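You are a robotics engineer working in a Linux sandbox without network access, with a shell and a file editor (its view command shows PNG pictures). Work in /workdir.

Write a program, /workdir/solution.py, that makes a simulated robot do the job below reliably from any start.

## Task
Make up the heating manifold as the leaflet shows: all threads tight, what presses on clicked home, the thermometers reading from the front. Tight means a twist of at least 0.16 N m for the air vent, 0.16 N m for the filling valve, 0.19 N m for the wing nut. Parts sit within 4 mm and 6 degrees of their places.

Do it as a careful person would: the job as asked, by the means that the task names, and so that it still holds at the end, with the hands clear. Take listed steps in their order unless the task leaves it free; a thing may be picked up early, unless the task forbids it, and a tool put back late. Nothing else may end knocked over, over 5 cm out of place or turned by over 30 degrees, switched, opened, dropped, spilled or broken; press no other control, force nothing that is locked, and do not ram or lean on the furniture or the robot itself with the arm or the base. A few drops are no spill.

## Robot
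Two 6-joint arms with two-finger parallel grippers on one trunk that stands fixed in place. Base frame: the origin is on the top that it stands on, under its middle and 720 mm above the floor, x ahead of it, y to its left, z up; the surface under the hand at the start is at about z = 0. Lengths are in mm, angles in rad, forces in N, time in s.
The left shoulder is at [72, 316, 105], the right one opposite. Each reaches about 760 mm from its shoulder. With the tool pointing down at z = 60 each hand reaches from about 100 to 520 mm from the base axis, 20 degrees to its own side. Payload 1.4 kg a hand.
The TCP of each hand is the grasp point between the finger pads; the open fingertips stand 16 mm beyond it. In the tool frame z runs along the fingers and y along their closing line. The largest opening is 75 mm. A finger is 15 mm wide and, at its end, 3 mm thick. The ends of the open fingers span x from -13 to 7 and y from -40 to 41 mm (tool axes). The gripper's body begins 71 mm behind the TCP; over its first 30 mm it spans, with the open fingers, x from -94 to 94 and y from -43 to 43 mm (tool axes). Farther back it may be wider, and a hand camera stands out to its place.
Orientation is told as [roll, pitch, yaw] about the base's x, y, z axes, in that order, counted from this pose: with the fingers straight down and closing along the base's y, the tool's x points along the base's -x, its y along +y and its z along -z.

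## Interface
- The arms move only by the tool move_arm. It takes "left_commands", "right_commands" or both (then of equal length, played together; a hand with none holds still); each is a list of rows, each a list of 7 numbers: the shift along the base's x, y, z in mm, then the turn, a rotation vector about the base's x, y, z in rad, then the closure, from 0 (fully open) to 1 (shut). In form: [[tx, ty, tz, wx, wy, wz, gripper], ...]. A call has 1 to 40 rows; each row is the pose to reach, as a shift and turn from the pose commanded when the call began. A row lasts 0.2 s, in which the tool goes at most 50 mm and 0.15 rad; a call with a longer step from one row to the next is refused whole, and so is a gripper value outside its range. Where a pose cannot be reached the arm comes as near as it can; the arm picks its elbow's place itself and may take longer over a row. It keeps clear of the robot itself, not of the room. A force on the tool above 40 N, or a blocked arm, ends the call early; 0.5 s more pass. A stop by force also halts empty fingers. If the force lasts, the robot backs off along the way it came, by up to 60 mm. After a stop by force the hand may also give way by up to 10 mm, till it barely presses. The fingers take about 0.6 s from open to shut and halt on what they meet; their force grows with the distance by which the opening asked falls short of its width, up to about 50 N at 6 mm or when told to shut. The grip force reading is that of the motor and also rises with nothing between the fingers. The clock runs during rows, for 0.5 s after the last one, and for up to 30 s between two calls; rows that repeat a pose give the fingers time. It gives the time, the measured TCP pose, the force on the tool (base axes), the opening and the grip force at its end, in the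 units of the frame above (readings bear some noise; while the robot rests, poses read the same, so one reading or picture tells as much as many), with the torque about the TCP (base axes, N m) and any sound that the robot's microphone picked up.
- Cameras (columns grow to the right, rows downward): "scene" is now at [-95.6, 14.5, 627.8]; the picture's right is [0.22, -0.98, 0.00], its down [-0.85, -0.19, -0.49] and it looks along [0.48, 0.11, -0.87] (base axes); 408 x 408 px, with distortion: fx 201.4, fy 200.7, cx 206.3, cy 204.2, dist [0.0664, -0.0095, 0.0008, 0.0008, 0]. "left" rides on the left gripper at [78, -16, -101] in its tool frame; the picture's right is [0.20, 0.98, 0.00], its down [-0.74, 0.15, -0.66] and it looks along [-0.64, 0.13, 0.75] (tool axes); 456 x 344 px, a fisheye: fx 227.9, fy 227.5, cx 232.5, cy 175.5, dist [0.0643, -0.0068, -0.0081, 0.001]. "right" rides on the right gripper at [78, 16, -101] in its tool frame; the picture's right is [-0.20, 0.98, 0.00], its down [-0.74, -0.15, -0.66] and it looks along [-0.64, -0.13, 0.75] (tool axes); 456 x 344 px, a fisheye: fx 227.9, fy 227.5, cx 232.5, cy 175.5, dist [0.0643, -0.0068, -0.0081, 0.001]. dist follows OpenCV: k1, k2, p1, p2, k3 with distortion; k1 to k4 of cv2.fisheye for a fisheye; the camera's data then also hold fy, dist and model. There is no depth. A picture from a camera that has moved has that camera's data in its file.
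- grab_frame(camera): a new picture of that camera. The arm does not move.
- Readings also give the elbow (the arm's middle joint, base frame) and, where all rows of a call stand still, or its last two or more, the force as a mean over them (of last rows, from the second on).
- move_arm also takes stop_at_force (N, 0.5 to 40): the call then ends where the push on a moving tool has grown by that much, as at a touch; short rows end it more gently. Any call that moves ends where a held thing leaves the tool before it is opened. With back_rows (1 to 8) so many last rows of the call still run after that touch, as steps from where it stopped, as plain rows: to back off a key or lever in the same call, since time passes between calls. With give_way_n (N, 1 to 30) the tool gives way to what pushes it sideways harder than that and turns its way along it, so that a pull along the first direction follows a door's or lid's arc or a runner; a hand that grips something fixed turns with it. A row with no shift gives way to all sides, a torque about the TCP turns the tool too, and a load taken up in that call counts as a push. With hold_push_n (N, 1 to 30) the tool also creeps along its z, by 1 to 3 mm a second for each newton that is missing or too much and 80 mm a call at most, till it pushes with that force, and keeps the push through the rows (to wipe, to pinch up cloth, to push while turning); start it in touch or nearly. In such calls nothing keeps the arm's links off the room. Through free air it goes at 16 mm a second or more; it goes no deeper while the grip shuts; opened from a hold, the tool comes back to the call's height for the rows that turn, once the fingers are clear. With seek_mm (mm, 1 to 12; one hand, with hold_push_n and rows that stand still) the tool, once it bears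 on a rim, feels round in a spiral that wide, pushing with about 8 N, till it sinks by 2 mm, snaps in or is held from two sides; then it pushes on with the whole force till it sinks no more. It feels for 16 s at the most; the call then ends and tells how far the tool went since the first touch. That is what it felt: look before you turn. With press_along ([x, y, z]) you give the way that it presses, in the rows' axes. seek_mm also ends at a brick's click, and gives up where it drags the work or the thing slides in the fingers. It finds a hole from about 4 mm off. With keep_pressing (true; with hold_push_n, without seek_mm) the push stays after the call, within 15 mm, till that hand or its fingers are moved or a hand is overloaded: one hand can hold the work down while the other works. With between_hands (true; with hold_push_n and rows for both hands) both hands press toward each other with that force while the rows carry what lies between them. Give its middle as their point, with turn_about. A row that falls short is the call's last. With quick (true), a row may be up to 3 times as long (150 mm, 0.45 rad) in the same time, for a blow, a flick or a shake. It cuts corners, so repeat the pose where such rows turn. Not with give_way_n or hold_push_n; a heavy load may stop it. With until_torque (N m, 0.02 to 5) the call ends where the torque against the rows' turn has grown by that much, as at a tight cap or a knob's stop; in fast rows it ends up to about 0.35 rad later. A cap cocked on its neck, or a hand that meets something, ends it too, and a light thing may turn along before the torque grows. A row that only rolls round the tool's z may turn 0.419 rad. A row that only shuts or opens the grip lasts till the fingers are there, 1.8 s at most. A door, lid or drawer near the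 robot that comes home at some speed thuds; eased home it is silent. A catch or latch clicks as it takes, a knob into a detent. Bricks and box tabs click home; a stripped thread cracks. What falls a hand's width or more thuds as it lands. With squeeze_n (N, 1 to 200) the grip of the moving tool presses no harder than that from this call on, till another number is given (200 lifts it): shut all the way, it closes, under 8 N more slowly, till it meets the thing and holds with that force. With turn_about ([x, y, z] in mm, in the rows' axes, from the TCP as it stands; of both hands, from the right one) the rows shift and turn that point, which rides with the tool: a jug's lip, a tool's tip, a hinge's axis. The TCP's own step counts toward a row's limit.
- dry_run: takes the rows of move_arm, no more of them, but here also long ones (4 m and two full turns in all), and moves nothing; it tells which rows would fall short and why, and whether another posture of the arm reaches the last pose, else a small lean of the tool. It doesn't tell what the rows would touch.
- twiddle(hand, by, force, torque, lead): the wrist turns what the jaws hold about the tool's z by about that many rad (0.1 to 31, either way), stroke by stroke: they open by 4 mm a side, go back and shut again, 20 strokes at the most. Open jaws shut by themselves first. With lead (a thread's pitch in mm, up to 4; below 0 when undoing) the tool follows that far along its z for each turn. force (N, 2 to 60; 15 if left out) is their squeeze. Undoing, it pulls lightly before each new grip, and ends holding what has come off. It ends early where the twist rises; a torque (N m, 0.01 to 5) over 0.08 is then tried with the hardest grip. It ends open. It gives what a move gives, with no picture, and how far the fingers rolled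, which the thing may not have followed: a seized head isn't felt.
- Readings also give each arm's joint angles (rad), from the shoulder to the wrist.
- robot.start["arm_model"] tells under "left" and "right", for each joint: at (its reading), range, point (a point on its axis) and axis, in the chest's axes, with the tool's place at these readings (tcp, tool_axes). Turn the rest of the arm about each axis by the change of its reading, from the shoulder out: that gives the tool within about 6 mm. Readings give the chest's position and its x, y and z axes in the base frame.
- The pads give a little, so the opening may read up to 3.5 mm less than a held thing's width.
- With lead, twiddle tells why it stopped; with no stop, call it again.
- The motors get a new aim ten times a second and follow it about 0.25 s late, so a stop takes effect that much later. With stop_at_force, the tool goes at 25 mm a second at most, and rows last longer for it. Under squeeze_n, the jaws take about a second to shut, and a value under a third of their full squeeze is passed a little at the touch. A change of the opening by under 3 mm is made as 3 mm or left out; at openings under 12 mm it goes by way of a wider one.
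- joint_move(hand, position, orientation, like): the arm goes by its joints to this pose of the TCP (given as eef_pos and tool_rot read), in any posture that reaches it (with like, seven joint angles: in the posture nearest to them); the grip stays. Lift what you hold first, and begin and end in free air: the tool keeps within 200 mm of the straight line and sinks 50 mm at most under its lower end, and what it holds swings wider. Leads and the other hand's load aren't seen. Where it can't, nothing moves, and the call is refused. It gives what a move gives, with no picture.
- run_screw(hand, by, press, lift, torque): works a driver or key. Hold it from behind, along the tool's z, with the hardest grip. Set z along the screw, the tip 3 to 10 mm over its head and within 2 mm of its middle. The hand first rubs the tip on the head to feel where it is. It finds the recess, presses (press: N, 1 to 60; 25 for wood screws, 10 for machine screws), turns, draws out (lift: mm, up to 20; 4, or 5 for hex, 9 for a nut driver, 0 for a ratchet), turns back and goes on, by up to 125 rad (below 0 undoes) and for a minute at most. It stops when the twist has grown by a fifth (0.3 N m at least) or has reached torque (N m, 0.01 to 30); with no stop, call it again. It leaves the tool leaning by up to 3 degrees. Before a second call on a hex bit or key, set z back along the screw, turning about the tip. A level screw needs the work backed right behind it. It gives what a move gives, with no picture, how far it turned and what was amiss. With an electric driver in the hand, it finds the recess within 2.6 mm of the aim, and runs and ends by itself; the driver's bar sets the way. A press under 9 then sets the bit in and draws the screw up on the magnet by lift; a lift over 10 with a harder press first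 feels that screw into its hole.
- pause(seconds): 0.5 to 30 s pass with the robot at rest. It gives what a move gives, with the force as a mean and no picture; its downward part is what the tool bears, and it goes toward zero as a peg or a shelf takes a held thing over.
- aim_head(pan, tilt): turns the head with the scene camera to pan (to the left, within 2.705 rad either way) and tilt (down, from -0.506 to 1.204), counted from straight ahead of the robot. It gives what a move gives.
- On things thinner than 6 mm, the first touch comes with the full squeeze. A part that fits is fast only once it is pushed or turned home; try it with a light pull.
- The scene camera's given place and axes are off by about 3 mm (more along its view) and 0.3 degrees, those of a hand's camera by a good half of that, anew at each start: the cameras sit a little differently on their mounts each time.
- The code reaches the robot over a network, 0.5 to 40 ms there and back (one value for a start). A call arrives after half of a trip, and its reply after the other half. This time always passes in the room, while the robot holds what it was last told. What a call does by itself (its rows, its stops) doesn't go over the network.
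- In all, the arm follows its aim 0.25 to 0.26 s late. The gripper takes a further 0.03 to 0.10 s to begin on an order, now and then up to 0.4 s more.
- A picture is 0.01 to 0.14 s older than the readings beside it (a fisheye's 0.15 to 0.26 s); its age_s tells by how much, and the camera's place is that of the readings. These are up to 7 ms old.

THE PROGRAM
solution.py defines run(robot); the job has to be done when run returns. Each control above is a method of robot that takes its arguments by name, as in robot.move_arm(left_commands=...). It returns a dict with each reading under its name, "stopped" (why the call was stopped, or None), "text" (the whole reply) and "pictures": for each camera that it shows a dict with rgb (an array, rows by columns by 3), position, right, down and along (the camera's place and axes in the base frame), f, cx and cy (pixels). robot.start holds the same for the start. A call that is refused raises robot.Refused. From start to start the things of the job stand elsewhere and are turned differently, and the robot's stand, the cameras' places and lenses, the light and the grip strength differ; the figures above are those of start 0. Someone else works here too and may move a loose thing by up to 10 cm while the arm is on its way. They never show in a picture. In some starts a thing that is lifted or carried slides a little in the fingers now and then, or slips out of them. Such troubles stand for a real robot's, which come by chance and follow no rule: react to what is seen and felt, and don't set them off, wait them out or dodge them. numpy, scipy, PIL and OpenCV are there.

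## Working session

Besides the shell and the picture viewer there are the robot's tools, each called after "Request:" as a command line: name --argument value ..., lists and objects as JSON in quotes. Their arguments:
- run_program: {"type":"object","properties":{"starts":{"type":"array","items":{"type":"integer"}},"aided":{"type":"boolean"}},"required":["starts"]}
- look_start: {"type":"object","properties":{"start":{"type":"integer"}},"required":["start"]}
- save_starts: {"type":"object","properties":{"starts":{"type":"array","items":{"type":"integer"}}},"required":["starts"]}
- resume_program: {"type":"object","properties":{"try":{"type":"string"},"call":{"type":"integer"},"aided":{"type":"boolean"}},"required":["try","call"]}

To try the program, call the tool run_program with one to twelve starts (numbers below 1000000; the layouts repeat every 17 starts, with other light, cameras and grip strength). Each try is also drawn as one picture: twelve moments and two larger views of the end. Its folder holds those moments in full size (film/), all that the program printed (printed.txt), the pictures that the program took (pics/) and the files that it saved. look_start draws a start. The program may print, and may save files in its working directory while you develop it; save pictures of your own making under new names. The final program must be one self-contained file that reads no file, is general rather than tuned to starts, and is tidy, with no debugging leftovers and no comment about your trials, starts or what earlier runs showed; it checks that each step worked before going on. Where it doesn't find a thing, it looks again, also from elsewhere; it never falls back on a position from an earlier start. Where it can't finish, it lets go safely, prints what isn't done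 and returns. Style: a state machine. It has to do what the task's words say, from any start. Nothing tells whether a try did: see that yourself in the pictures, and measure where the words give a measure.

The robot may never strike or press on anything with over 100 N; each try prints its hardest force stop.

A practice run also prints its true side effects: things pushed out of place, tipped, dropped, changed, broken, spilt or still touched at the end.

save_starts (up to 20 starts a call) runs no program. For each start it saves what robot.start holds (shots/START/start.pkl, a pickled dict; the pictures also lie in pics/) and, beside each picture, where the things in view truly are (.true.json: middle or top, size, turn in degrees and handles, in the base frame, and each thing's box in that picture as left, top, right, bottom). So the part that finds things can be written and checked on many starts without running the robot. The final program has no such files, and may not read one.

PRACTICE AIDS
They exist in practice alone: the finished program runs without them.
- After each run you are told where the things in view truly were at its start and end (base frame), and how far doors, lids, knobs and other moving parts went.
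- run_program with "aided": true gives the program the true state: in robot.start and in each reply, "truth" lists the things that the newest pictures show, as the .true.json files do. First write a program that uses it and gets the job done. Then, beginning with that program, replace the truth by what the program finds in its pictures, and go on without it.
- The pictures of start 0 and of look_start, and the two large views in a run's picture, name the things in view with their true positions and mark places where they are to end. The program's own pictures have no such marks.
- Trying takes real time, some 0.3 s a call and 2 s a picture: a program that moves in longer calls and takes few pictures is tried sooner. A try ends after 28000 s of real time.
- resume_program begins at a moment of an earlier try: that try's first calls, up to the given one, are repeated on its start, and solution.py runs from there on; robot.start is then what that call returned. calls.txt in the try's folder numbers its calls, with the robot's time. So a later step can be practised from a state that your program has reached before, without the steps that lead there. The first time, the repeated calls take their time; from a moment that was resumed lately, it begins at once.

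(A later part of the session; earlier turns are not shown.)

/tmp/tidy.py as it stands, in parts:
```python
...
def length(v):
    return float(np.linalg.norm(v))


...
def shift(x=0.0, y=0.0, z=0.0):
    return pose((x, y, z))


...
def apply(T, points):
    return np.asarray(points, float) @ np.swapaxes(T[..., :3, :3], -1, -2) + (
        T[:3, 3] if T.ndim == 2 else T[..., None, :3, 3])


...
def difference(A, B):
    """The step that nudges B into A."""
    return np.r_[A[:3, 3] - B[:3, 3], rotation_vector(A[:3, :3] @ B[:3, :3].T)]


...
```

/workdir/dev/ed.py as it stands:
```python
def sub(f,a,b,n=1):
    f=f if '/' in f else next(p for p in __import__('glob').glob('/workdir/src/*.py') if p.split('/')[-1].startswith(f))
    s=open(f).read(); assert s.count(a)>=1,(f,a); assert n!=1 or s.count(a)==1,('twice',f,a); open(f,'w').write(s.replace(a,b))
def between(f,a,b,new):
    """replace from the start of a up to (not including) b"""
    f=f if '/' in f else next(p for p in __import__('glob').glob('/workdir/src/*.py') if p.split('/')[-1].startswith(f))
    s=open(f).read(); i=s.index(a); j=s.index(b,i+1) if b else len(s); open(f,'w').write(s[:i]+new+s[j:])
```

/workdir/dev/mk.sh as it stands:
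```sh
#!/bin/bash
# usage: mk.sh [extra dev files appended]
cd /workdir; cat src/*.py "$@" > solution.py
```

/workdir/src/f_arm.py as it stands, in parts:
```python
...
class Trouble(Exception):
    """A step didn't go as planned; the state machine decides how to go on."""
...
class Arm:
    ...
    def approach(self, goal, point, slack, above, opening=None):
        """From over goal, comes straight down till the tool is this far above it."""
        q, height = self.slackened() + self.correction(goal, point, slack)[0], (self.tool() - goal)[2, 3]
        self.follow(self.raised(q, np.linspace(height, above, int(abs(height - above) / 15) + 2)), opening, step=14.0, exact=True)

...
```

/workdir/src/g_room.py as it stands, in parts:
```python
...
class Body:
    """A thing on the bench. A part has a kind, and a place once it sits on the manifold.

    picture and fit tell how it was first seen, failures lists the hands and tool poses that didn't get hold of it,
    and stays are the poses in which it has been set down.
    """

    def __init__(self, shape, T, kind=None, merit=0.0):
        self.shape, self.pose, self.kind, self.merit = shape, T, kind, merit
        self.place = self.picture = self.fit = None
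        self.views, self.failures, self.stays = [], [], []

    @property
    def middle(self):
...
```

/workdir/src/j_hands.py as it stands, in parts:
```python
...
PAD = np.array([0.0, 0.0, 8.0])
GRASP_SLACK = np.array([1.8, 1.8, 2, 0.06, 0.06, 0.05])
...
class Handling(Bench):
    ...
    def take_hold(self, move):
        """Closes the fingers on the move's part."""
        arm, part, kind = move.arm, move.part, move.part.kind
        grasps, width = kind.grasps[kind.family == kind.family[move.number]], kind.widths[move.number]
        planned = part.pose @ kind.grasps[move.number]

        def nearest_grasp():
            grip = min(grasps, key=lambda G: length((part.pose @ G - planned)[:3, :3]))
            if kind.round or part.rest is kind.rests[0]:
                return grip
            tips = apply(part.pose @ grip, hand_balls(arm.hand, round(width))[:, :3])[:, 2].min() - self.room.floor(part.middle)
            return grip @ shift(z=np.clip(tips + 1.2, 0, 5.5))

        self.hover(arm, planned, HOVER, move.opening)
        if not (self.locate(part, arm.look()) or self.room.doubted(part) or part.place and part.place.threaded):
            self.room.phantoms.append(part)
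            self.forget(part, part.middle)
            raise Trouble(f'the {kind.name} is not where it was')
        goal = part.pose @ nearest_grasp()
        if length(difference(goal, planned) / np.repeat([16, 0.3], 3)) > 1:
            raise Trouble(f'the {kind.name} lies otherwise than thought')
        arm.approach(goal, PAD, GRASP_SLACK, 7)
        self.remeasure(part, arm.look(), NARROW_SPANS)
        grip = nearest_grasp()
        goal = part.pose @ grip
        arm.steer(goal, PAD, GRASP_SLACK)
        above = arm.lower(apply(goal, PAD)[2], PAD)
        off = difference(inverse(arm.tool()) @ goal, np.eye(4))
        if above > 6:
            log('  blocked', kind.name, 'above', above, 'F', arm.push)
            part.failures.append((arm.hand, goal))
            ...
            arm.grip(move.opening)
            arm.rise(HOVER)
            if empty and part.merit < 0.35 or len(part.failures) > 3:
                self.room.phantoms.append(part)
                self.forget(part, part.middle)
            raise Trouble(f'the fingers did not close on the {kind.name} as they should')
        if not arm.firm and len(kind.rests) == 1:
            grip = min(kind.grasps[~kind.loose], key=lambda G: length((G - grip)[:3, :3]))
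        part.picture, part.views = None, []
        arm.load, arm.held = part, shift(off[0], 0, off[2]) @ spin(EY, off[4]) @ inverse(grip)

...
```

```bash
cd /workdir; awk '($2>=756 && $2<=764) || ($2>=978 && $2<=997)' v/f0/log.txt | grep -E "PLAN|remeasure wing|TROUBLE" | cut -c1-170 | head -20;  awk '($2>=586 && $2<=680)' v/f0/log.txt | grep -E "PLAN|remeasure wing|TROUBLE|grip|set down" | cut -c1-170 | head -30
```

```text
1180 756 PLAN left wing nut [352 -234 8.24] merit 0.957 right cost 12.515464 final False tilt 0.037
1191 760    remeasure wing nut q 0.371 first 0.217 hidden False n 53 moved [-0.8 -5.4 -12.6|-2.000 0.073 -0.080]
1191 760 TROUBLE the wing nut lies otherwise than thought
1191 760 PLAN left wing nut [351 -229 11.6] merit 0.957 right cost 4.4547453 final False tilt 0.012
1199 764    remeasure wing nut q 0.296 first 0.296 hidden False n 33.9 moved [2.1 0.4 0.2|-0.007 -0.001 0.400]
1199 764 TROUBLE the wing nut is not where it was
1199 764 NO PLAN left wing nut []
1515 981    remeasure wing nut q 0.736 first 0.598 hidden False n 73.8 moved [0.7 -1.4 3.4|0.171 0.440 0.051]
1515 981 TROUBLE the wing nut lies otherwise than thought
1515 981 PLAN left wing nut [351 -224 9.02] merit 0.84 right cost 12.254112 final False tilt 0.167
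1521 985    remeasure wing nut q 0.78 first 0.665 hidden False n 81.9 moved [-0.7 1.7 -3.8|-0.247 -0.341 -0.026]
1521 985 TROUBLE the wing nut lies otherwise than thought
1521 985 PLAN left wing nut [351 -224 9.71] merit 0.84 right cost 7.7660546 final False tilt 0.393
1526 989    remeasure wing nut q 0.737 first 0.575 hidden False n 74.4 moved [0.8 -1.8 4.4|0.177 0.428 0.066]
1526 989 TROUBLE the wing nut lies otherwise than thought
1526 989 PLAN left wing nut [351 -224 9.07] merit 0.84 right cost 12.240014 final False tilt 0.167
1532 993    remeasure wing nut q 0.821 first 0.643 hidden False n 86.1 moved [-0.7 0.8 -4.1|-0.210 -0.361 -0.031]
1532 993 TROUBLE the wing nut lies otherwise than thought
1532 993 PLAN left wing nut [351 -224 9.49] merit 0.84 right cost 7.767033 final False tilt 0.393
1537 997    remeasure wing nut q 0.684 first 0.591 hidden False n 69.1 moved [1.2 -0.9 4.6|0.186 0.437 0.058]
 859 586 PLAN right wing nut [350 -192 9.63] merit 0.957 right cost 8.922782 final False tilt 0.393
 882 592    remeasure wing nut q 0 first 0 hidden True n 0 moved [0 0 0 0 0 -0]
 882 592    remeasure wing nut q 0.738 first 0.738 hidden False n 90 moved [-1.4 -0.3 -0.1|-0.006 -0.011 -0.012]
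 885 594    remeasure wing nut q 0.745 first 0.745 hidden False n 102 moved [0.1 0.1 -0.2|0.001 -0.004 0.007]
 891 597   grip wing nut above 0.914 off [0.2 0.0 0.9|0.013 -0.005 0.001] width 42.3 of 44 loose False F -0.088
 909 605   set down wing nut miss [2.8 -0.9 -0.0|-0.001 -0.017 -0.003] above 0.542 F -0.098 lean 0.524
 913 608    remeasure wing nut q 0.974 first 0.974 hidden True n 28.6 moved [0.8 0.2 0.1|0.012 0.017 -0.009]
 913 608    remeasure wing nut q 0.41 first 0.365 hidden False n 36.3 moved [-2.7 -12.7 9.2|-1.576 0.064 -0.071]
 913 608 PLAN right wing nut [350 -228 9.1] merit 0.957 right cost 10.517069 final False tilt 0.393
 932 612    remeasure wing nut q 0.698 first 0.698 hidden False n 62.2 moved [0.5 1.5 0.1|-0.009 0.012 0.009]
 932 612    remeasure wing nut q 0.46 first 0.205 hidden False n 53.7 moved [3.1 15.7 4.1|-0.117 0.698 -2.940]
 932 612 TROUBLE the wing nut lies otherwise than thought
 932 612 PLAN right wing nut [278 -249 9.8] merit 0.974 right cost 11.548215 final False tilt 0
 955 616    remeasure wing nut q 0.187 first 0.187 hidden False n 14.5 moved [-6.0 10.3 0.0|-0.032 0.444 0.304]
 955 616    remeasure wing nut q 0.881 first 0.881 hidden False n 99.4 moved [-1.2 -2.1 -0.2|0.001 0.003 0.003]
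 958 618    remeasure wing nut q 0.847 first 0.847 hidden False n 116 moved [-0.038 0.021 -0.057 0.003 0.005 -0]
 964 621   grip wing nut above -0.139 off [0.1 0.2 -0.1|0.013 -0.023 -0.008] width 42.3 of 44 loose False F 0.194
 979 630   set down wing nut miss [0.3 -0.6 -0.0|0.004 0.002 -0.006] above 0.654 F -0.344 lean 1.57
 983 633    remeasure wing nut q 0.192 first 0.192 hidden False n 28.2 moved [-2.6 -0.0 0.3|0.135 -1.387 -0.538]
 983 633    remeasure wing nut q 0.958 first 0.958 hidden False n 104 moved [-0.1 -0.1 0.3|0.004 -0.005 0.004]
 983 633 PLAN right wing nut [254 -274 9.28] merit 0.974 right cost 7.4999166 final False tilt 0.393
 990 637    remeasure wing nut q 0.235 first 0.235 hidden False n 36.1 moved [4.6 2.5 -0.2|-0.124 -0.336 -0.623]
 990 637    remeasure wing nut q 0.994 first 0.994 hidden False n 98.1 moved [-0.1 -0.1 0.3|0.006 -0.010 -0.002]
 994 639    remeasure wing nut q 0.992 first 0.992 hidden False n 128 moved [0.134 -0.004 0.17 0.01 -0.003 0.003]
 999 642   grip wing nut above 0.236 off [0.1 0.1 0.3|-0.014 -0.004 0.004] width 42.3 of 44 loose False F -0.135
1017 651   set down wing nut miss [0.4 0.3 -0.0|0.004 -0.004 -0.000] above 0.923 F -0.182 lean 0.393
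1021 654    remeasure wing nut q 0 first 0 hidden False n 0.576 moved [14.1 9.6 1.9|-0.001 0.136 0.044]
1021 654    remeasure wing nut q 0.897 first 0.897 hidden False n 127 moved [-2.3 -3.8 -0.3|0.000 0.000 -0.016]
1021 654 PLAN right wing nut [251 -281 10.9] merit 0.994 right cost 0.14372593 final True tilt 0.131
1028 658    remeasure wing nut q 0.688 first 0.688 hidden False n 76.4 moved [0.4 0.5 0.4|-0.004 -0.001 -3.140]
```

```bash
cd /workdir; cat > /tmp/e1.py <<'E'
from ed import *
sub('j_hands','''        """Closes the fingers on the move's part."""
''','''        """Closes the fingers on the move's part. If its looks keep changing with the view, it is taken as planned."""
''')
sub('j_hands','''        planned = part.pose @ kind.grasps[move.number]
''','''        expected, planned = part.pose, part.pose @ kind.grasps[move.number]
''')
sub('j_hands','''        goal = part.pose @ nearest_grasp()
        if length(difference(goal, planned) / np.repeat([16, 0.3], 3)) > 1:
            raise Trouble(f'the {kind.name} lies otherwise than thought')
        arm.approach(goal, PAD, GRASP_SLACK, 7)
''','''        if length(difference(part.pose @ nearest_grasp(), planned) / np.repeat([16, 0.3], 3)) > 1:
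            part.surprises, step = part.surprises + 1, (part.middle - apply(expected, kind.middle)) * (1, 1, 0)
            if part.surprises % 4 or length(step) > 8:
                raise Trouble(f'the {kind.name} lies otherwise than thought')
            part.pose = shift(*step) @ expected
        arm.approach(part.pose @ nearest_grasp(), PAD, GRASP_SLACK, 7)
''')
sub('j_hands',"        part.picture, part.views = None, []\n","        part.picture, part.views, part.surprises = None, [], 0\n")
sub('g_room',"        self.views, self.failures, self.stays = [], [], []\n","        self.views, self.failures, self.stays, self.surprises = [], [], [], 0\n")
sub('g_room',"""    picture and fit tell how it was first seen, failures lists the hands and tool poses that didn't get hold of it,
    and stays are the poses in which it has been set down.
""","""    picture and fit tell how it was first seen, failures lists the hands and tool poses that didn't get hold of it,
    stays are the poses in which it has been set down, and surprises counts how often it lay otherwise than thought.
""")
E
PYTHONPATH=dev python3 /tmp/e1.py; sleep 300;  for s in 0 4; do grep -c EXCEPTION v/f$s/log.txt; grep -E "TROUBLE|DONE|END|NO WAY" v/f$s/log.txt | grep -v otherwise | cut -c1-90 | tail -n +7| head -30; done
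```

```text
0
1199 764 TROUBLE the wing nut is not where it was
1637 1066 DONE flow meter 1
1681 1092 DONE flow meter 2
1720 1118 DONE flow meter 3
1760 1144 DONE flow meter 4
1855 1195 DONE actuator 1
1936 1244 DONE actuator 2
2009 1289 DONE actuator 3
2082 1334 DONE actuator 4
2125 1365 DONE red thermometer
0
1902 1300 TROUBLE the wing nut is not where it was
2771 1899 DONE flow meter 1
2809 1925 DONE flow meter 2
2848 1950 DONE flow meter 3
2959 2021 DONE flow meter 4
```

```bash
cd /workdir; sleep 100; for s in 0; do grep -c EXCEPTION v/f$s/log.txt; grep -E "TROUBLE|DONE|END|NO WAY" v/f$s/log.txt | cut -c1-90 | tail -5; done; pkill -f fake.py; dev/mk.sh dev/logger.py; python3 dev/tidy.py /tmp/tidy.py; python3 dev/lint.py /tmp/tidy.py; rm -rf bak/src_r020; cp -r src bak/src_r020; df -h /workdir | tail -1; du -sh runs
```

```text
0
1855 1195 DONE actuator 1
1936 1244 DONE actuator 2
2009 1289 DONE actuator 3
2082 1334 DONE actuator 4
2125 1365 DONE red thermometer
attrs never read set()
attrs never set set()
long lines 0 max 120 lines 2776
/dev/vda        252G  9.6G   72G  12% /
7.9G	runs
```

Request:
run_program --starts '[52,53,54,56,57,60,61,62,63,64,65,66]'

```text
start 52: the program ran to its end; ended at 3726 s after 2110 calls; force stops 0; side effects: none; picture: runs/020_start52/film.png
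truly, at the start (base frame, mm): red-ended bar middle [199.0, 191.0, 26.0], turned -84.0 degrees; blue-ended bar middle [167.0, -303.0, 26.0], turned -90.0 degrees; clamp middle [402.0, -315.0, 9.0], turned 14.0 degrees; clamp middle [534.0, -320.0, 9.0], turned -149.0 degrees; control unit middle [472.0, 420.0, 17.0], turned 51.0 degrees; wing nut middle [392.0, -484.0, 9.0], turned -39.0 degrees; wing nut middle [510.0, -559.0, 9.0], turned -44.0 degrees; flow meter middle [315.0, 196.0, 28.0], turned -117.0 degrees; flow meter middle [361.0, 249.0, 12.0], turned 3.0 degrees; flow meter middle [343.0, 305.0, 28.0], turned -98.0 degrees; flow meter middle [366.0, 375.0, 28.0], turned -80.0 degrees; actuator middle [246.0, -71.0, 20.0], turned -14.0 degrees; actuator middle [259.0, -228.0, 20.0], turned -67.0 degrees; actuator middle [324.0, -413.0, 25.0], turned -120.0 degrees; actuator middle [235.0, -410.0, 20.0], turned 88.0 degrees; red thermometer middle [412.0, 178.0, 13.0], turned -75.0 degrees
truly, at the end (base frame, mm): red-ended bar middle [446.0, -40.0, 45.0], turned -90.0 degrees; blue-ended bar middle [335.0, -38.0, 45.0], turned -90.0 degrees; clamp middle [399.0, -168.0, 55.0], turned -90.0 degrees; clamp middle [399.0, 71.0, 55.0], turned -90.0 degrees; control unit middle [514.0, -49.0, 21.0], turned -90.0 degrees; wing nut middle [399.0, -169.0, 75.0], turned -61.0 degrees; wing nut middle [400.0, 71.0, 75.0], turned -31.0 degrees; flow meter middle [455.0, 26.0, 86.0], turned -143.0 degrees; flow meter middle [454.0, -124.0, 86.0], turned -176.0 degrees; flow meter middle [455.0, -24.0, 86.0], turned 140.0 degrees; flow meter middle [454.0, -74.0, 86.0], turned -79.0 degrees; actuator middle [246.0, -71.0, 20.0], turned -14.0 degrees; actuator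 middle [344.0, -72.0, 83.0], turned -110.0 degrees; actuator middle [344.0, 28.0, 83.0], turned -97.0 degrees; actuator middle [344.0, -22.0, 83.0], turned -67.0 degrees; red thermometer middle [456.0, 111.0, 74.0], turned -90.0 degrees
trouble: the control unit is not where it was
done: control unit
done: red bar
done: blue bar
done: right clamp
done: left clamp
done: right wing nut
trouble: the wing nut lies otherwise than thought
done: left wing nut
done: flow meter 1
done: flow meter 2
done: flow meter 3
done: flow meter 4
done: actuator 1
done: actuator 2
done: actuator 3
done: red thermometer
done: blue thermometer
done: filling valve
done: air vent
not done: actuator 4

start 53: the program ran to its end; ended at 3506 s after 2207 calls; force stops 0; side effects: none; picture: runs/020_start53/film.png
truly, at the start (base frame, mm): red-ended bar middle [213.0, 182.0, 26.0], turned -90.0 degrees; blue-ended bar middle [178.0, -228.0, 26.0], turned 90.0 degrees; clamp middle [495.0, -423.0, 9.0], turned -93.0 degrees; clamp middle [239.0, -525.0, 9.0], turned 97.0 degrees; control unit middle [523.0, 273.0, 17.0], turned 165.0 degrees; wing nut middle [432.0, -369.0, 9.0], turned -11.0 degrees; wing nut middle [301.0, -413.0, 9.0], turned -28.0 degrees; flow meter middle [419.0, 183.0, 28.0], turned -86.0 degrees; flow meter middle [357.0, 187.0, 28.0], turned -102.0 degrees; flow meter middle [326.0, 282.0, 28.0], turned -120.0 degrees; flow meter middle [403.0, 361.0, 28.0], turned -79.0 degrees; actuator middle [480.0, -486.0, 20.0], turned 157.0 degrees; actuator middle [300.0, -266.0, 20.0], turned -108.0 degrees; actuator middle [424.0, -269.0, 20.0], turned -122.0 degrees; actuator middle [561.0, -513.0, 20.0], turned 169.0 degrees; red thermometer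 middle [477.0, 152.0, 13.0], turned -78.0 degrees
truly, at the end (base frame, mm): red-ended bar middle [445.0, -42.0, 45.0], turned -91.0 degrees; blue-ended bar middle [335.0, -37.0, 45.0], turned -91.0 degrees; clamp middle [400.0, 70.0, 66.0], turned 89.0 degrees; clamp middle [397.0, -170.0, 55.0], turned 89.0 degrees; control unit middle [513.0, -50.0, 21.0], turned 90.0 degrees; wing nut middle [400.0, 71.0, 75.0], turned 47.0 degrees; wing nut middle [398.0, -169.0, 75.0], turned -69.0 degrees; flow meter middle [453.0, -126.0, 86.0], turned 143.0 degrees; flow meter middle [454.0, 24.0, 86.0], turned -25.0 degrees; flow meter middle [454.0, -26.0, 86.0], turned -107.0 degrees; flow meter middle [453.0, -76.0, 86.0], turned -168.0 degrees; actuator middle [343.0, -71.0, 83.0], turned -136.0 degrees; actuator middle [344.0, 29.0, 83.0], turned -145.0 degrees; actuator middle [344.0, -21.0, 83.0], turned -37.0 degrees; actuator middle [342.0, -121.0, 83.0], turned 49.0 degrees; red thermometer middle [455.0, 109.0, 74.0], turned -91.0 degrees
done: control unit
done: red bar
done: blue bar
trouble: the right arm was stopped (stopped in row 5 (right hand): the held thing left the tool; the commanded pose is now the measured one)
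trouble: the right arm was stopped (stopped in row 3 (right hand): the held thing left the tool; the commanded pose is now the measured one)
done: right clamp
done: left clamp
trouble: the wing nut lies otherwise than thought
done: right wing nut
done: left wing nut
done: flow meter 1
done: flow meter 2
done: flow meter 3
trouble: the flow meter does not snap home
trouble: there is no room to set the flow meter down
done: flow meter 4
done: actuator 1
done: actuator 2
done: actuator 3
trouble: the actuator is not where it was
done: actuator 4
done: red thermometer
done: blue thermometer
done: filling valve
not done: air vent

start 54: the program ran to its end; ended at 3165 s after 2027 calls; force stops 0; side effects: none; picture: runs/020_start54/film.png
truly, at the start (base frame, mm): red-ended bar middle [204.0, 232.0, 26.0], turned -100.0 degrees; blue-ended bar middle [156.0, -184.0, 26.0], turned -91.0 degrees; clamp middle [588.0, -498.0, 9.0], turned 87.0 degrees; clamp middle [470.0, -274.0, 9.0], turned 1.0 degrees; control unit middle [453.0, 379.0, 17.0], turned -9.0 degrees; wing nut middle [409.0, -220.0, 9.0], turned 142.0 degrees; wing nut middle [360.0, -403.0, 9.0], turned 37.0 degrees; flow meter middle [429.0, 289.0, 28.0], turned -122.0 degrees; flow meter middle [301.0, 193.0, 28.0], turned -113.0 degrees; flow meter middle [331.0, 309.0, 28.0], turned -82.0 degrees; flow meter middle [335.0, 382.0, 12.0], turned -3.0 degrees; actuator middle [287.0, -280.0, 20.0], turned -81.0 degrees; actuator middle [379.0, -508.0, 20.0], turned 139.0 degrees; actuator middle [406.0, -318.0, 20.0], turned 47.0 degrees; actuator middle [528.0, -388.0, 20.0], turned 155.0 degrees; red thermometer middle [529.0, 201.0, 13.0], turned -125.0 degrees
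truly, at the end (base frame, mm): red-ended bar middle [446.0, 10.0, 45.0], turned -90.0 degrees; blue-ended bar middle [336.0, 12.0, 45.0], turned -90.0 degrees; clamp middle [399.0, 120.0, 55.0], turned 90.0 degrees; clamp middle [399.0, -119.0, 55.0], turned -90.0 degrees; control unit middle [514.0, 1.0, 21.0], turned -90.0 degrees; wing nut middle [400.0, -119.0, 75.0], turned 104.0 degrees; wing nut middle [400.0, 121.0, 75.0], turned 71.0 degrees; flow meter middle [455.0, 76.0, 86.0], turned 154.0 degrees; flow meter middle [455.0, -24.0, 86.0], turned 177.0 degrees; flow meter middle [455.0, 26.0, 86.0], turned -105.0 degrees; flow meter middle [455.0, -74.0, 86.0], turned 131.0 degrees; actuator middle [345.0, 78.0, 83.0], turned -83.0 degrees; actuator middle [345.0, -72.0, 83.0], turned 45.0 degrees; actuator middle [345.0, 28.0, 83.0], turned -79.0 degrees; actuator middle [345.0, -22.0, 83.0], turned -158.0 degrees; red thermometer middle [455.0, 161.0, 74.0], turned -90.0 degrees
trouble: the wing nut lies otherwise than thought
trouble: the right arm was stopped (stopped in row 4 (right hand): the held thing left the tool; the commanded pose is now the measured one)
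done: control unit
done: red bar
done: blue bar
done: right clamp
done: left clamp
done: right wing nut
trouble: the right arm has no clear way
trouble: the right arm has no clear way
trouble: the left arm has no clear way
trouble: the right arm has no clear way
trouble: the wing nut lies otherwise than thought
done: left wing nut
done: flow meter 1
done: flow meter 2
done: flow meter 3
done: flow meter 4
done: actuator 1
done: actuator 2
done: actuator 3
done: actuator 4
done: red thermometer
done: blue thermometer
done: filling valve
done: air vent
the manifold is made up

start 56: the program ran to its end; ended at 3909 s after 2198 calls; force stops 1, the hardest at 40 N; side effects: none; picture: runs/020_start56/film.png
truly, at the start (base frame, mm): red-ended bar middle [196.0, 439.0, 26.0], turned 92.0 degrees; blue-ended bar middle [179.0, -19.0, 26.0], turned -79.0 degrees; clamp middle [452.0, -119.0, 9.0], turned 110.0 degrees; clamp middle [610.0, -212.0, 9.0], turned 173.0 degrees; control unit middle [596.0, 456.0, 17.0], turned 104.0 degrees; wing nut middle [298.0, -52.0, 9.0], turned 64.0 degrees; wing nut middle [299.0, -249.0, 9.0], turned -108.0 degrees; flow meter middle [331.0, 386.0, 28.0], turned -79.0 degrees; flow meter middle [279.0, 335.0, 28.0], turned -93.0 degrees; flow meter middle [360.0, 438.0, 28.0], turned -127.0 degrees; flow meter middle [401.0, 536.0, 12.0], turned 141.0 degrees; actuator middle [478.0, -263.0, 20.0], turned 103.0 degrees; actuator middle [309.0, -127.0, 20.0], turned -93.0 degrees; actuator middle [374.0, -317.0, 20.0], turned -76.0 degrees; actuator middle [481.0, -366.0, 20.0], turned 7.0 degrees; red thermometer middle [434.0, 361.0, 13.0], turned -83.0 degrees
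truly, at the end (base frame, mm): red-ended bar middle [446.0, 156.0, 45.0], turned -90.0 degrees; blue-ended bar middle [338.0, 156.0, 45.0], turned -90.0 degrees; clamp middle [401.0, 29.0, 55.0], turned 94.0 degrees; clamp middle [399.0, 269.0, 55.0], turned -90.0 degrees; control unit middle [514.0, 150.0, 21.0], turned -90.0 degrees; wing nut middle [401.0, 30.0, 75.0], turned -144.0 degrees; wing nut middle [400.0, 270.0, 75.0], turned -103.0 degrees; flow meter middle [455.0, 172.0, 86.0], turned 124.0 degrees; flow meter middle [455.0, 122.0, 86.0], turned 13.0 degrees; flow meter middle [455.0, 222.0, 86.0], turned 8.0 degrees; flow meter middle [455.0, 72.0, 86.0], turned 58.0 degrees; actuator middle [346.0, 122.0, 83.0], turned -172.0 degrees; actuator middle [346.0, 222.0, 83.0], turned -176.0 degrees; actuator middle [346.0, 172.0, 83.0], turned 149.0 degrees; actuator middle [481.0, -366.0, 20.0], turned 7.0 degrees; red thermometer middle [454.0, 307.0, 74.0], turned -91.0 degrees
done: control unit
trouble: the red bar lies otherwise than thought
done: red bar
done: blue bar
done: right clamp
done: left clamp
trouble: the left arm was stopped (stopped in row 3 (left hand): the force on the tool passed its limit at 40 N (the readings are from after the stop); the commanded pose is now the measured one)
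done: right wing nut
trouble: the wing nut lies otherwise than thought
done: left wing nut
done: flow meter 1
done: flow meter 2
done: flow meter 3
done: flow meter 4
done: actuator 1
done: actuator 2
done: actuator 3
done: red thermometer
done: blue thermometer
done: filling valve
trouble: the right arm was stopped (it fell short)
done: air vent
not done: actuator 4

start 57: the program ran to its end; ended at 5343 s after 3197 calls; force stops 0; side effects: none; picture: runs/020_start57/film.png
truly, at the start (base frame, mm): red-ended bar middle [223.0, 170.0, 26.0], turned 82.0 degrees; blue-ended bar middle [213.0, -277.0, 26.0], turned -101.0 degrees; clamp middle [579.0, -350.0, 9.0], turned -33.0 degrees; clamp middle [384.0, -467.0, 9.0], turned -94.0 degrees; control unit middle [524.0, 174.0, 17.0], turned 116.0 degrees; wing nut middle [486.0, -529.0, 9.0], turned 68.0 degrees; wing nut middle [602.0, -463.0, 9.0], turned -60.0 degrees; flow meter middle [348.0, 146.0, 28.0], turned -90.0 degrees; flow meter middle [383.0, 221.0, 28.0], turned -117.0 degrees; flow meter middle [441.0, 228.0, 28.0], turned -114.0 degrees; flow meter middle [426.0, 386.0, 12.0], turned -54.0 degrees; actuator middle [442.0, -315.0, 20.0], turned 82.0 degrees; actuator middle [334.0, -318.0, 20.0], turned -92.0 degrees; actuator middle [469.0, -403.0, 20.0], turned 111.0 degrees; actuator middle [365.0, -410.0, 20.0], turned -168.0 degrees; red thermometer middle [410.0, 157.0, 13.0], turned -81.0 degrees
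truly, at the end (base frame, mm): red-ended bar middle [444.0, -37.0, 45.0], turned -91.0 degrees; blue-ended bar middle [334.0, -37.0, 45.0], turned -91.0 degrees; clamp middle [397.0, -168.0, 55.0], turned -91.0 degrees; clamp middle [399.0, 71.0, 55.0], turned -91.0 degrees; control unit middle [512.0, -49.0, 21.0], turned 90.0 degrees; wing nut middle [397.0, -168.0, 75.0], turned 105.0 degrees; wing nut middle [399.0, 72.0, 75.0], turned -35.0 degrees; flow meter middle [453.0, -21.0, 86.0], turned 127.0 degrees; flow meter middle [452.0, -71.0, 86.0], turned 18.0 degrees; flow meter middle [453.0, 29.0, 86.0], turned 121.0 degrees; flow meter middle [452.0, -121.0, 86.0], turned -145.0 degrees; actuator middle [442.0, -315.0, 20.0], turned 82.0 degrees; actuator middle [343.0, 29.0, 83.0], turned -73.0 degrees; actuator middle [343.0, -21.0, 83.0], turned -10.0 degrees; actuator middle [342.0, -71.0, 83.0], turned -108.0 degrees; red thermometer middle [454.0, 114.0, 74.0], turned -91.0 degrees
done: control unit
done: red bar
done: blue bar
done: right clamp
done: left clamp
trouble: the hand does not get down to the wing nut
done: right wing nut
trouble: the hand does not get down to the wing nut
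trouble: the wing nut lies otherwise than thought
trouble: the wing nut lies otherwise than thought
done: left wing nut
trouble: the flow meter does not snap home
trouble: the flow meter does not snap home
trouble: the flow meter does not snap home
trouble: the flow meter does not snap home
done: flow meter 1
done: flow meter 2
done: flow meter 3
done: flow meter 4
done: actuator 1
done: actuator 2
done: actuator 3
done: red thermometer
trouble: the left arm was stopped (stopped in row 5 (left hand): the held thing left the tool; the commanded pose is now the measured one)
trouble: the blue thermometer is not where it was
trouble: the blue thermometer does not snap home
trouble: the blue thermometer does not snap home
trouble: the blue thermometer is not where it was
trouble: the blue thermometer does not snap home
trouble: the blue thermometer does not snap home
trouble: the blue thermometer is not where it was
trouble: the blue thermometer does not snap home
trouble: the blue thermometer does not snap home
trouble: the blue thermometer is not where it was
trouble: the blue thermometer does not snap home
trouble: the blue thermometer does not snap home
done: filling valve
done: air vent
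not done: actuator 4, blue thermometer

start 60: the program ran to its end; ended at 4456 s after 2937 calls; force stops 0; side effects: none; picture: runs/020_start60/film.png
truly, at the start (base frame, mm): red-ended bar middle [185.0, 139.0, 26.0], turned 100.0 degrees; blue-ended bar middle [181.0, -315.0, 26.0], turned -84.0 degrees; clamp middle [299.0, -412.0, 9.0], turned -169.0 degrees; clamp middle [442.0, -363.0, 9.0], turned -179.0 degrees; control unit middle [517.0, 327.0, 17.0], turned 40.0 degrees; wing nut middle [497.0, -485.0, 9.0], turned 79.0 degrees; wing nut middle [545.0, -307.0, 9.0], turned 141.0 degrees; flow meter middle [348.0, 114.0, 28.0], turned -109.0 degrees; flow meter middle [283.0, 147.0, 28.0], turned -91.0 degrees; flow meter middle [327.0, 234.0, 12.0], turned 14.0 degrees; flow meter middle [394.0, 359.0, 12.0], turned 92.0 degrees; actuator middle [382.0, -420.0, 20.0], turned 103.0 degrees; actuator middle [500.0, -384.0, 20.0], turned -84.0 degrees; actuator middle [350.0, -604.0, 20.0], turned 59.0 degrees; red thermometer middle [402.0, 95.0, 13.0], turned 178.0 degrees; blue thermometer middle [400.0, 203.0, 13.0], turned -89.0 degrees
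truly, at the end (base frame, mm): red-ended bar middle [446.0, -89.0, 45.0], turned -90.0 degrees; blue-ended bar middle [335.0, -90.0, 45.0], turned -90.0 degrees; clamp middle [398.0, -218.0, 55.0], turned -90.0 degrees; clamp middle [399.0, 20.0, 55.0], turned 90.0 degrees; control unit middle [513.0, -100.0, 21.0], turned -90.0 degrees; wing nut middle [399.0, -219.0, 75.0], turned -88.0 degrees; wing nut middle [400.0, 21.0, 75.0], turned 51.0 degrees; flow meter middle [455.0, -23.0, 86.0], turned -127.0 degrees; flow meter middle [454.0, -73.0, 86.0], turned -129.0 degrees; flow meter middle [454.0, -123.0, 86.0], turned 116.0 degrees; flow meter middle [454.0, -173.0, 86.0], turned 156.0 degrees; actuator middle [343.0, -174.0, 83.0], turned -76.0 degrees; actuator middle [344.0, -74.0, 83.0], turned -66.0 degrees; actuator middle [344.0, -24.0, 83.0], turned -87.0 degrees; actuator middle [344.0, -124.0, 83.0], turned -144.0 degrees; red thermometer middle [455.0, 62.0, 74.0], turned -90.0 degrees
trouble: the red thermometer lies otherwise than thought
done: control unit
trouble: the red bar lies otherwise than thought
done: red bar
done: blue bar
done: right clamp
done: left clamp
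done: right wing nut
trouble: the fingers did not close on the wing nut as they should
trouble: the wing nut lies otherwise than thought
trouble: the wing nut lies otherwise than thought
trouble: the wing nut lies otherwise than thought
trouble: the fingers did not close on the wing nut as they should
trouble: the wing nut lies otherwise than thought
trouble: the wing nut lies otherwise than thought
trouble: the wing nut lies otherwise than thought
trouble: the fingers did not close on the wing nut as they should
trouble: the fingers did not close on the wing nut as they should
trouble: the wing nut is not where it was
trouble: the wing nut is not where it was
trouble: the right arm was stopped (it fell short)
trouble: the right arm was stopped (stopped in row 6 (right hand): the held thing left the tool; the commanded pose is now the measured one)
done: left wing nut
done: flow meter 1
done: flow meter 2
done: flow meter 3
trouble: the hand does not get down to the flow meter
done: flow meter 4
done: actuator 1
done: actuator 2
done: actuator 3
done: actuator 4
trouble: there is no room to set the red thermometer down
done: red thermometer
trouble: the blue thermometer lies otherwise than thought
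done: blue thermometer
done: filling valve
trouble: the left arm was stopped (it fell short)
trouble: the left arm was stopped (it fell short)
trouble: the left arm was stopped (it fell short)
trouble: the left arm was stopped (it fell short)
trouble: the left arm was stopped (it fell short)
trouble: the left arm was stopped (it fell short)
trouble: the left arm was stopped (it fell short)
trouble: the left arm was stopped (it fell short)
trouble: the left arm was stopped (it fell short)
trouble: the left arm was stopped (it fell short)
trouble: the left arm was stopped (it fell short)
trouble: the left arm was stopped (it fell short)
trouble: the left arm was stopped (it fell short)
trouble: the left arm was stopped (it fell short)
trouble: the left arm was stopped (it fell short)
trouble: the left arm was stopped (it fell short)
trouble: the left arm was stopped (it fell short)
trouble: the left arm was stopped (it fell short)
trouble: the left arm was stopped (it fell short)
trouble: the left arm was stopped (it fell short)
not done: air vent

start 61: the program ran to its end; ended at 4031 s after 2275 calls; force stops 0; side effects: none; picture: runs/020_start61/film.png
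truly, at the start (base frame, mm): red-ended bar middle [212.0, 207.0, 26.0], turned 107.0 degrees; blue-ended bar middle [246.0, -366.0, 26.0], turned -90.0 degrees; clamp middle [168.0, -383.0, 9.0], turned 15.0 degrees; clamp middle [492.0, -410.0, 9.0], turned -95.0 degrees; control unit middle [421.0, 275.0, 17.0], turned -84.0 degrees; wing nut middle [537.0, -477.0, 9.0], turned -139.0 degrees; wing nut middle [662.0, -567.0, 9.0], turned -177.0 degrees; flow meter middle [331.0, 59.0, 28.0], turned -88.0 degrees; flow meter middle [387.0, 151.0, 28.0], turned -98.0 degrees; flow meter middle [339.0, 136.0, 28.0], turned -86.0 degrees; flow meter middle [356.0, 322.0, 28.0], turned -91.0 degrees; actuator middle [362.0, -398.0, 20.0], turned 84.0 degrees; actuator middle [559.0, -344.0, 20.0], turned 80.0 degrees; actuator middle [390.0, -488.0, 20.0], turned 92.0 degrees; actuator middle [345.0, -625.0, 20.0], turned 107.0 degrees; red thermometer middle [494.0, 90.0, 13.0], turned -123.0 degrees
truly, at the end (base frame, mm): red-ended bar middle [446.0, -139.0, 45.0], turned -90.0 degrees; blue-ended bar middle [336.0, -140.0, 45.0], turned -90.0 degrees; clamp middle [399.0, -28.0, 55.0], turned -91.0 degrees; clamp middle [400.0, -269.0, 55.0], turned -90.0 degrees; control unit middle [514.0, -148.0, 21.0], turned 90.0 degrees; wing nut middle [401.0, -269.0, 75.0], turned 104.0 degrees; wing nut middle [400.0, -29.0, 75.0], turned -55.0 degrees; flow meter middle [455.0, -73.0, 86.0], turned -67.0 degrees; flow meter middle [455.0, -173.0, 86.0], turned -67.0 degrees; flow meter middle [455.0, -123.0, 86.0], turned -54.0 degrees; flow meter middle [455.0, -223.0, 86.0], turned -77.0 degrees; actuator middle [345.0, -174.0, 83.0], turned -76.0 degrees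; actuator middle [345.0, -224.0, 83.0], turned 140.0 degrees; actuator middle [344.0, -74.0, 83.0], turned -86.0 degrees; actuator middle [345.0, -124.0, 83.0], turned -157.0 degrees; red thermometer middle [454.0, 12.0, 74.0], turned -89.0 degrees
done: control unit
done: red bar
done: blue bar
done: right clamp
trouble: the clamp is not where it was
done: left clamp
trouble: the wing nut lies otherwise than thought
done: right wing nut
trouble: the wing nut lies otherwise than thought
trouble: the fingers did not close on the wing nut as they should
trouble: the left arm was stopped (stopped in row 3 (left hand): the held thing left the tool; the commanded pose is now the measured one)
trouble: the wing nut lies otherwise than thought
trouble: the wing nut lies otherwise than thought
trouble: the fingers did not close on the wing nut as they should
trouble: the fingers did not close on the wing nut as they should
trouble: the wing nut lies otherwise than thought
trouble: the wing nut lies otherwise than thought
trouble: the wing nut lies otherwise than thought
trouble: the fingers did not close on the wing nut as they should
done: left wing nut
done: flow meter 1
done: flow meter 2
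done: flow meter 3
done: flow meter 4
done: actuator 1
done: actuator 2
done: actuator 3
done: actuator 4
done: red thermometer
done: blue thermometer
done: filling valve
done: air vent
the manifold is made up

start 62: the program ran to its end; ended at 4141 s after 2702 calls; force stops 0; side effects: none; picture: runs/020_start62/film.png
truly, at the start (base frame, mm): red-ended bar middle [213.0, 48.0, 26.0], turned 82.0 degrees; blue-ended bar middle [248.0, -354.0, 26.0], turned -89.0 degrees; clamp middle [401.0, -613.0, 9.0], turned -18.0 degrees; clamp middle [519.0, -401.0, 9.0], turned 2.0 degrees; control unit middle [568.0, 175.0, 17.0], turned -80.0 degrees; wing nut middle [337.0, -643.0, 9.0], turned 12.0 degrees; wing nut middle [696.0, -526.0, 9.0], turned 137.0 degrees; flow meter middle [346.0, 94.0, 28.0], turned -64.0 degrees; flow meter middle [409.0, 79.0, 28.0], turned -101.0 degrees; flow meter middle [377.0, 165.0, 28.0], turned -119.0 degrees; flow meter middle [414.0, 275.0, 12.0], turned -171.0 degrees; actuator middle [134.0, -220.0, 20.0], turned 137.0 degrees; actuator middle [708.0, -431.0, 20.0], turned 62.0 degrees; actuator middle [385.0, -378.0, 20.0], turned 94.0 degrees; actuator middle [263.0, -636.0, 20.0], turned 68.0 degrees; red thermometer middle [509.0, 63.0, 13.0], turned -99.0 degrees
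truly, at the end (base frame, mm): red-ended bar middle [444.0, -142.0, 45.0], turned -90.0 degrees; blue-ended bar middle [334.0, -140.0, 45.0], turned -90.0 degrees; clamp middle [398.0, -30.0, 55.0], turned 88.0 degrees; clamp middle [396.0, -270.0, 55.0], turned -90.0 degrees; control unit middle [512.0, -150.0, 21.0], turned -91.0 degrees; wing nut middle [397.0, -269.0, 75.0], turned -88.0 degrees; wing nut middle [399.0, -29.0, 75.0], turned 130.0 degrees; flow meter middle [452.0, -176.0, 86.0], turned -6.0 degrees; flow meter middle [453.0, -76.0, 86.0], turned -37.0 degrees; flow meter middle [452.0, -126.0, 86.0], turned -61.0 degrees; flow meter middle [452.0, -226.0, 86.0], turned 66.0 degrees; actuator middle [134.0, -220.0, 20.0], turned 137.0 degrees; actuator middle [342.0, -175.0, 83.0], turned -32.0 degrees; actuator middle [343.0, -75.0, 83.0], turned -136.0 degrees; actuator middle [343.0, -125.0, 83.0], turned -106.0 degrees; red thermometer middle [453.0, 9.0, 74.0], turned -90.0 degrees
g left the tool; the commanded pose is now the measured one)
done: right clamp
done: left clamp
done: right wing nut
trouble: the fingers did not close on the wing nut as they should
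trouble: the wing nut lies otherwise than thought
done: left wing nut
done: flow meter 1
done: flow meter 2
done: flow meter 3
done: flow meter 4
done: actuator 1
trouble: the actuator lies otherwise than thought
trouble: the right arm has no clear way
trouble: the left arm has no clear way
trouble: the left arm was stopped (it fell short)
trouble: the left arm has no clear way
done: actuator 2
trouble: the right arm has no clear way
trouble: the left arm has no clear way
trouble: the left arm has no clear way
trouble: the right arm has no clear way
done: actuator 3
trouble: the right arm has no clear way
trouble: the left arm has no clear way
trouble: the left arm has no clear way
trouble: the right arm has no clear way
trouble: the right arm has no clear way
trouble: the left arm has no clear way
trouble: the left arm has no clear way
trouble: the right arm has no clear way
trouble: the left arm has no clear way
trouble: the left arm has no clear way
trouble: the right arm has no clear way
trouble: the left arm has no clear way
trouble: the left arm has no clear way
trouble: the right arm has no clear way
trouble: the right arm has no clear way
trouble: the left arm has no clear way
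trouble: the left arm has no clear way
trouble: the right arm has no clear way
trouble: the left arm has no clear way
trouble: the left arm has no clear way
trouble: the right arm has no clear way
trouble: the right arm has no clear way
trouble: the left arm has no clear way
trouble: the right arm has no clear way
trouble: the left arm has no clear way
trouble: the right arm has no clear way
trouble: the left arm has no clear way
trouble: the left arm has no clear way
trouble: the right arm has no clear way
trouble: the left arm has no clear way
trouble: the left arm has no clear way
trouble: the right arm has no clear way
trouble: the left arm has no clear way
trouble: the left arm has no clear way
trouble: the right arm has no clear way
trouble: the left arm has no clear way
trouble: the left arm has no clear way
trouble: the right arm has no clear way
trouble: the red thermometer lies otherwise than thought
done: red thermometer
trouble: the blue thermometer does not snap home
done: blue thermometer
done: filling valve
trouble: the left arm has no clear way
done: air vent
not done: actuator 4

start 63: the program ran to its end; ended at 3508 s after 2297 calls; force stops 0; side effects: none; picture: runs/020_start63/film.png
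truly, at the start (base frame, mm): red-ended bar middle [141.0, -5.0, 26.0], turned 96.0 degrees; blue-ended bar middle [253.0, -345.0, 26.0], turned -91.0 degrees; clamp middle [663.0, -463.0, 9.0], turned 167.0 degrees; clamp middle [324.0, -492.0, 9.0], turned 174.0 degrees; control unit middle [527.0, 106.0, 17.0], turned -59.0 degrees; wing nut middle [391.0, -360.0, 9.0], turned 52.0 degrees; wing nut middle [455.0, -423.0, 9.0], turned -107.0 degrees; flow meter middle [276.0, 61.0, 28.0], turned -63.0 degrees; flow meter middle [254.0, 140.0, 28.0], turned -100.0 degrees; flow meter middle [285.0, 188.0, 28.0], turned -89.0 degrees; flow meter middle [335.0, 251.0, 12.0], turned 147.0 degrees; actuator middle [583.0, -599.0, 20.0], turned -137.0 degrees; actuator middle [157.0, -569.0, 20.0], turned 112.0 degrees; actuator middle [322.0, -634.0, 20.0], turned 165.0 degrees; actuator middle [433.0, -678.0, 20.0], turned -33.0 degrees; red thermometer middle [410.0, 92.0, 13.0], turned -64.0 degrees
truly, at the end (base frame, mm): red-ended bar middle [443.0, -141.0, 45.0], turned -90.0 degrees; blue-ended bar middle [333.0, -140.0, 45.0], turned -90.0 degrees; clamp middle [397.0, -30.0, 55.0], turned -90.0 degrees; clamp middle [395.0, -270.0, 55.0], turned -90.0 degrees; control unit middle [511.0, -150.0, 21.0], turned 90.0 degrees; wing nut middle [396.0, -269.0, 75.0], turned -97.0 degrees; wing nut middle [398.0, -29.0, 75.0], turned -56.0 degrees; flow meter middle [452.0, -75.0, 86.0], turned -31.0 degrees; flow meter middle [452.0, -125.0, 86.0], turned -103.0 degrees; flow meter middle [451.0, -175.0, 86.0], turned -76.0 degrees; flow meter middle [451.0, -225.0, 86.0], turned -145.0 degrees; actuator middle [342.0, -124.0, 83.0], turned -85.0 degrees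; actuator middle [342.0, -74.0, 83.0], turned 178.0 degrees; actuator middle [341.0, -224.0, 83.0], turned -90.0 degrees; actuator middle [341.0, -174.0, 83.0], turned 140.0 degrees; red thermometer middle [453.0, 10.0, 74.0], turned -90.0 degrees
trouble: the red thermometer lies otherwise than thought
done: control unit
done: red bar
done: blue bar
done: right clamp
trouble: the right arm was stopped (stopped in row 5 (right hand): the held thing left the tool; the commanded pose is now the measured one)
trouble: the clamp lies otherwise than thought
done: left clamp
trouble: the right arm was stopped (stopped in row 7 (right hand): the held thing left the tool; the commanded pose is now the measured one)
done: right wing nut
done: left wing nut
done: flow meter 1
done: flow meter 2
done: flow meter 3
done: flow meter 4
done: actuator 1
trouble: the actuator is not where it was
done: actuator 2
done: actuator 3
trouble: the right arm was stopped (stopped in row 5 (right hand): the held thing left the tool; the commanded pose is now the measured one)
done: actuator 4
done: red thermometer
done: blue thermometer
trouble: the right arm was stopped (stopped in row 9 (right hand): the held thing left the tool; the commanded pose is now the measured one)
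done: filling valve
done: air vent
the manifold is made up

start 64: the program ran to its end; ended at 3336 s after 2026 calls; force stops 0; side effects: none; picture: runs/020_start64/film.png
truly, at the start (base frame, mm): red-ended bar middle [256.0, 167.0, 26.0], turned -90.0 degrees; blue-ended bar middle [244.0, -285.0, 26.0], turned -90.0 degrees; clamp middle [422.0, -343.0, 9.0], turned 6.0 degrees; clamp middle [511.0, -345.0, 9.0], turned 8.0 degrees; control unit middle [154.0, 182.0, 17.0], turned 62.0 degrees; wing nut middle [263.0, -518.0, 9.0], turned -23.0 degrees; wing nut middle [672.0, -411.0, 9.0], turned -49.0 degrees; flow meter middle [325.0, 199.0, 28.0], turned -113.0 degrees; flow meter middle [400.0, 224.0, 28.0], turned -99.0 degrees; flow meter middle [463.0, 278.0, 28.0], turned -117.0 degrees; flow meter middle [366.0, 350.0, 28.0], turned -60.0 degrees; actuator middle [342.0, -265.0, 20.0], turned 136.0 degrees; actuator middle [152.0, -228.0, 20.0], turned 77.0 degrees; actuator middle [323.0, -344.0, 20.0], turned 33.0 degrees; actuator middle [334.0, -459.0, 20.0], turned 46.0 degrees; red thermometer middle [413.0, 158.0, 13.0], turned -64.0 degrees
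truly, at the end (base frame, mm): red-ended bar middle [447.0, -39.0, 45.0], turned -90.0 degrees; blue-ended bar middle [336.0, -40.0, 45.0], turned -91.0 degrees; clamp middle [399.0, -168.0, 55.0], turned -90.0 degrees; clamp middle [400.0, 70.0, 55.0], turned 89.0 degrees; control unit middle [513.0, -49.0, 21.0], turned 90.0 degrees; wing nut middle [399.0, -169.0, 75.0], turned -65.0 degrees; wing nut middle [400.0, 71.0, 75.0], turned -35.0 degrees; flow meter middle [456.0, 27.0, 86.0], turned -68.0 degrees; flow meter middle [455.0, -23.0, 86.0], turned 162.0 degrees; flow meter middle [455.0, -73.0, 86.0], turned -77.0 degrees; flow meter middle [455.0, -123.0, 86.0], turned -97.0 degrees; actuator middle [344.0, -124.0, 83.0], turned 167.0 degrees; actuator middle [345.0, -24.0, 83.0], turned 81.0 degrees; actuator middle [344.0, -74.0, 83.0], turned 146.0 degrees; actuator middle [345.0, 26.0, 83.0], turned -95.0 degrees; red thermometer middle [456.0, 112.0, 74.0], turned -90.0 degrees
trouble: the right arm was stopped (it fell short)
done: control unit
done: red bar
done: blue bar
done: right clamp
done: left clamp
trouble: the wing nut lies otherwise than thought
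done: right wing nut
trouble: the fingers did not close on the wing nut as they should
trouble: the wing nut lies otherwise than thought
done: left wing nut
done: flow meter 1
done: flow meter 2
trouble: the flow meter does not snap home
done: flow meter 3
done: flow meter 4
done: actuator 1
done: actuator 2
done: actuator 3
trouble: the right arm has no clear way
done: actuator 4
done: red thermometer
trouble: the blue thermometer lies otherwise than thought
done: blue thermometer
done: filling valve
done: air vent
the manifold is made up

start 65: the program ran to its end; ended at 3718 s after 2131 calls; force stops 0; side effects: none; picture: runs/020_start65/film.png
truly, at the start (base frame, mm): red-ended bar middle [238.0, 118.0, 26.0], turned -86.0 degrees; blue-ended bar middle [190.0, -383.0, 26.0], turned 93.0 degrees; clamp middle [670.0, -344.0, 9.0], turned 165.0 degrees; clamp middle [438.0, -306.0, 9.0], turned -135.0 degrees; control unit middle [482.0, 415.0, 17.0], turned -85.0 degrees; wing nut middle [408.0, -505.0, 9.0], turned -97.0 degrees; wing nut middle [570.0, -495.0, 9.0], turned 17.0 degrees; flow meter middle [316.0, 191.0, 28.0], turned -70.0 degrees; flow meter middle [355.0, 246.0, 28.0], turned -89.0 degrees; flow meter middle [419.0, 351.0, 28.0], turned -84.0 degrees; flow meter middle [358.0, 314.0, 28.0], turned -59.0 degrees; actuator middle [354.0, -429.0, 20.0], turned -158.0 degrees; actuator middle [322.0, -581.0, 20.0], turned -37.0 degrees; actuator middle [214.0, -128.0, 20.0], turned -17.0 degrees; actuator middle [595.0, -593.0, 20.0], turned -18.0 degrees; red thermometer middle [417.0, 189.0, 13.0], turned -60.0 degrees
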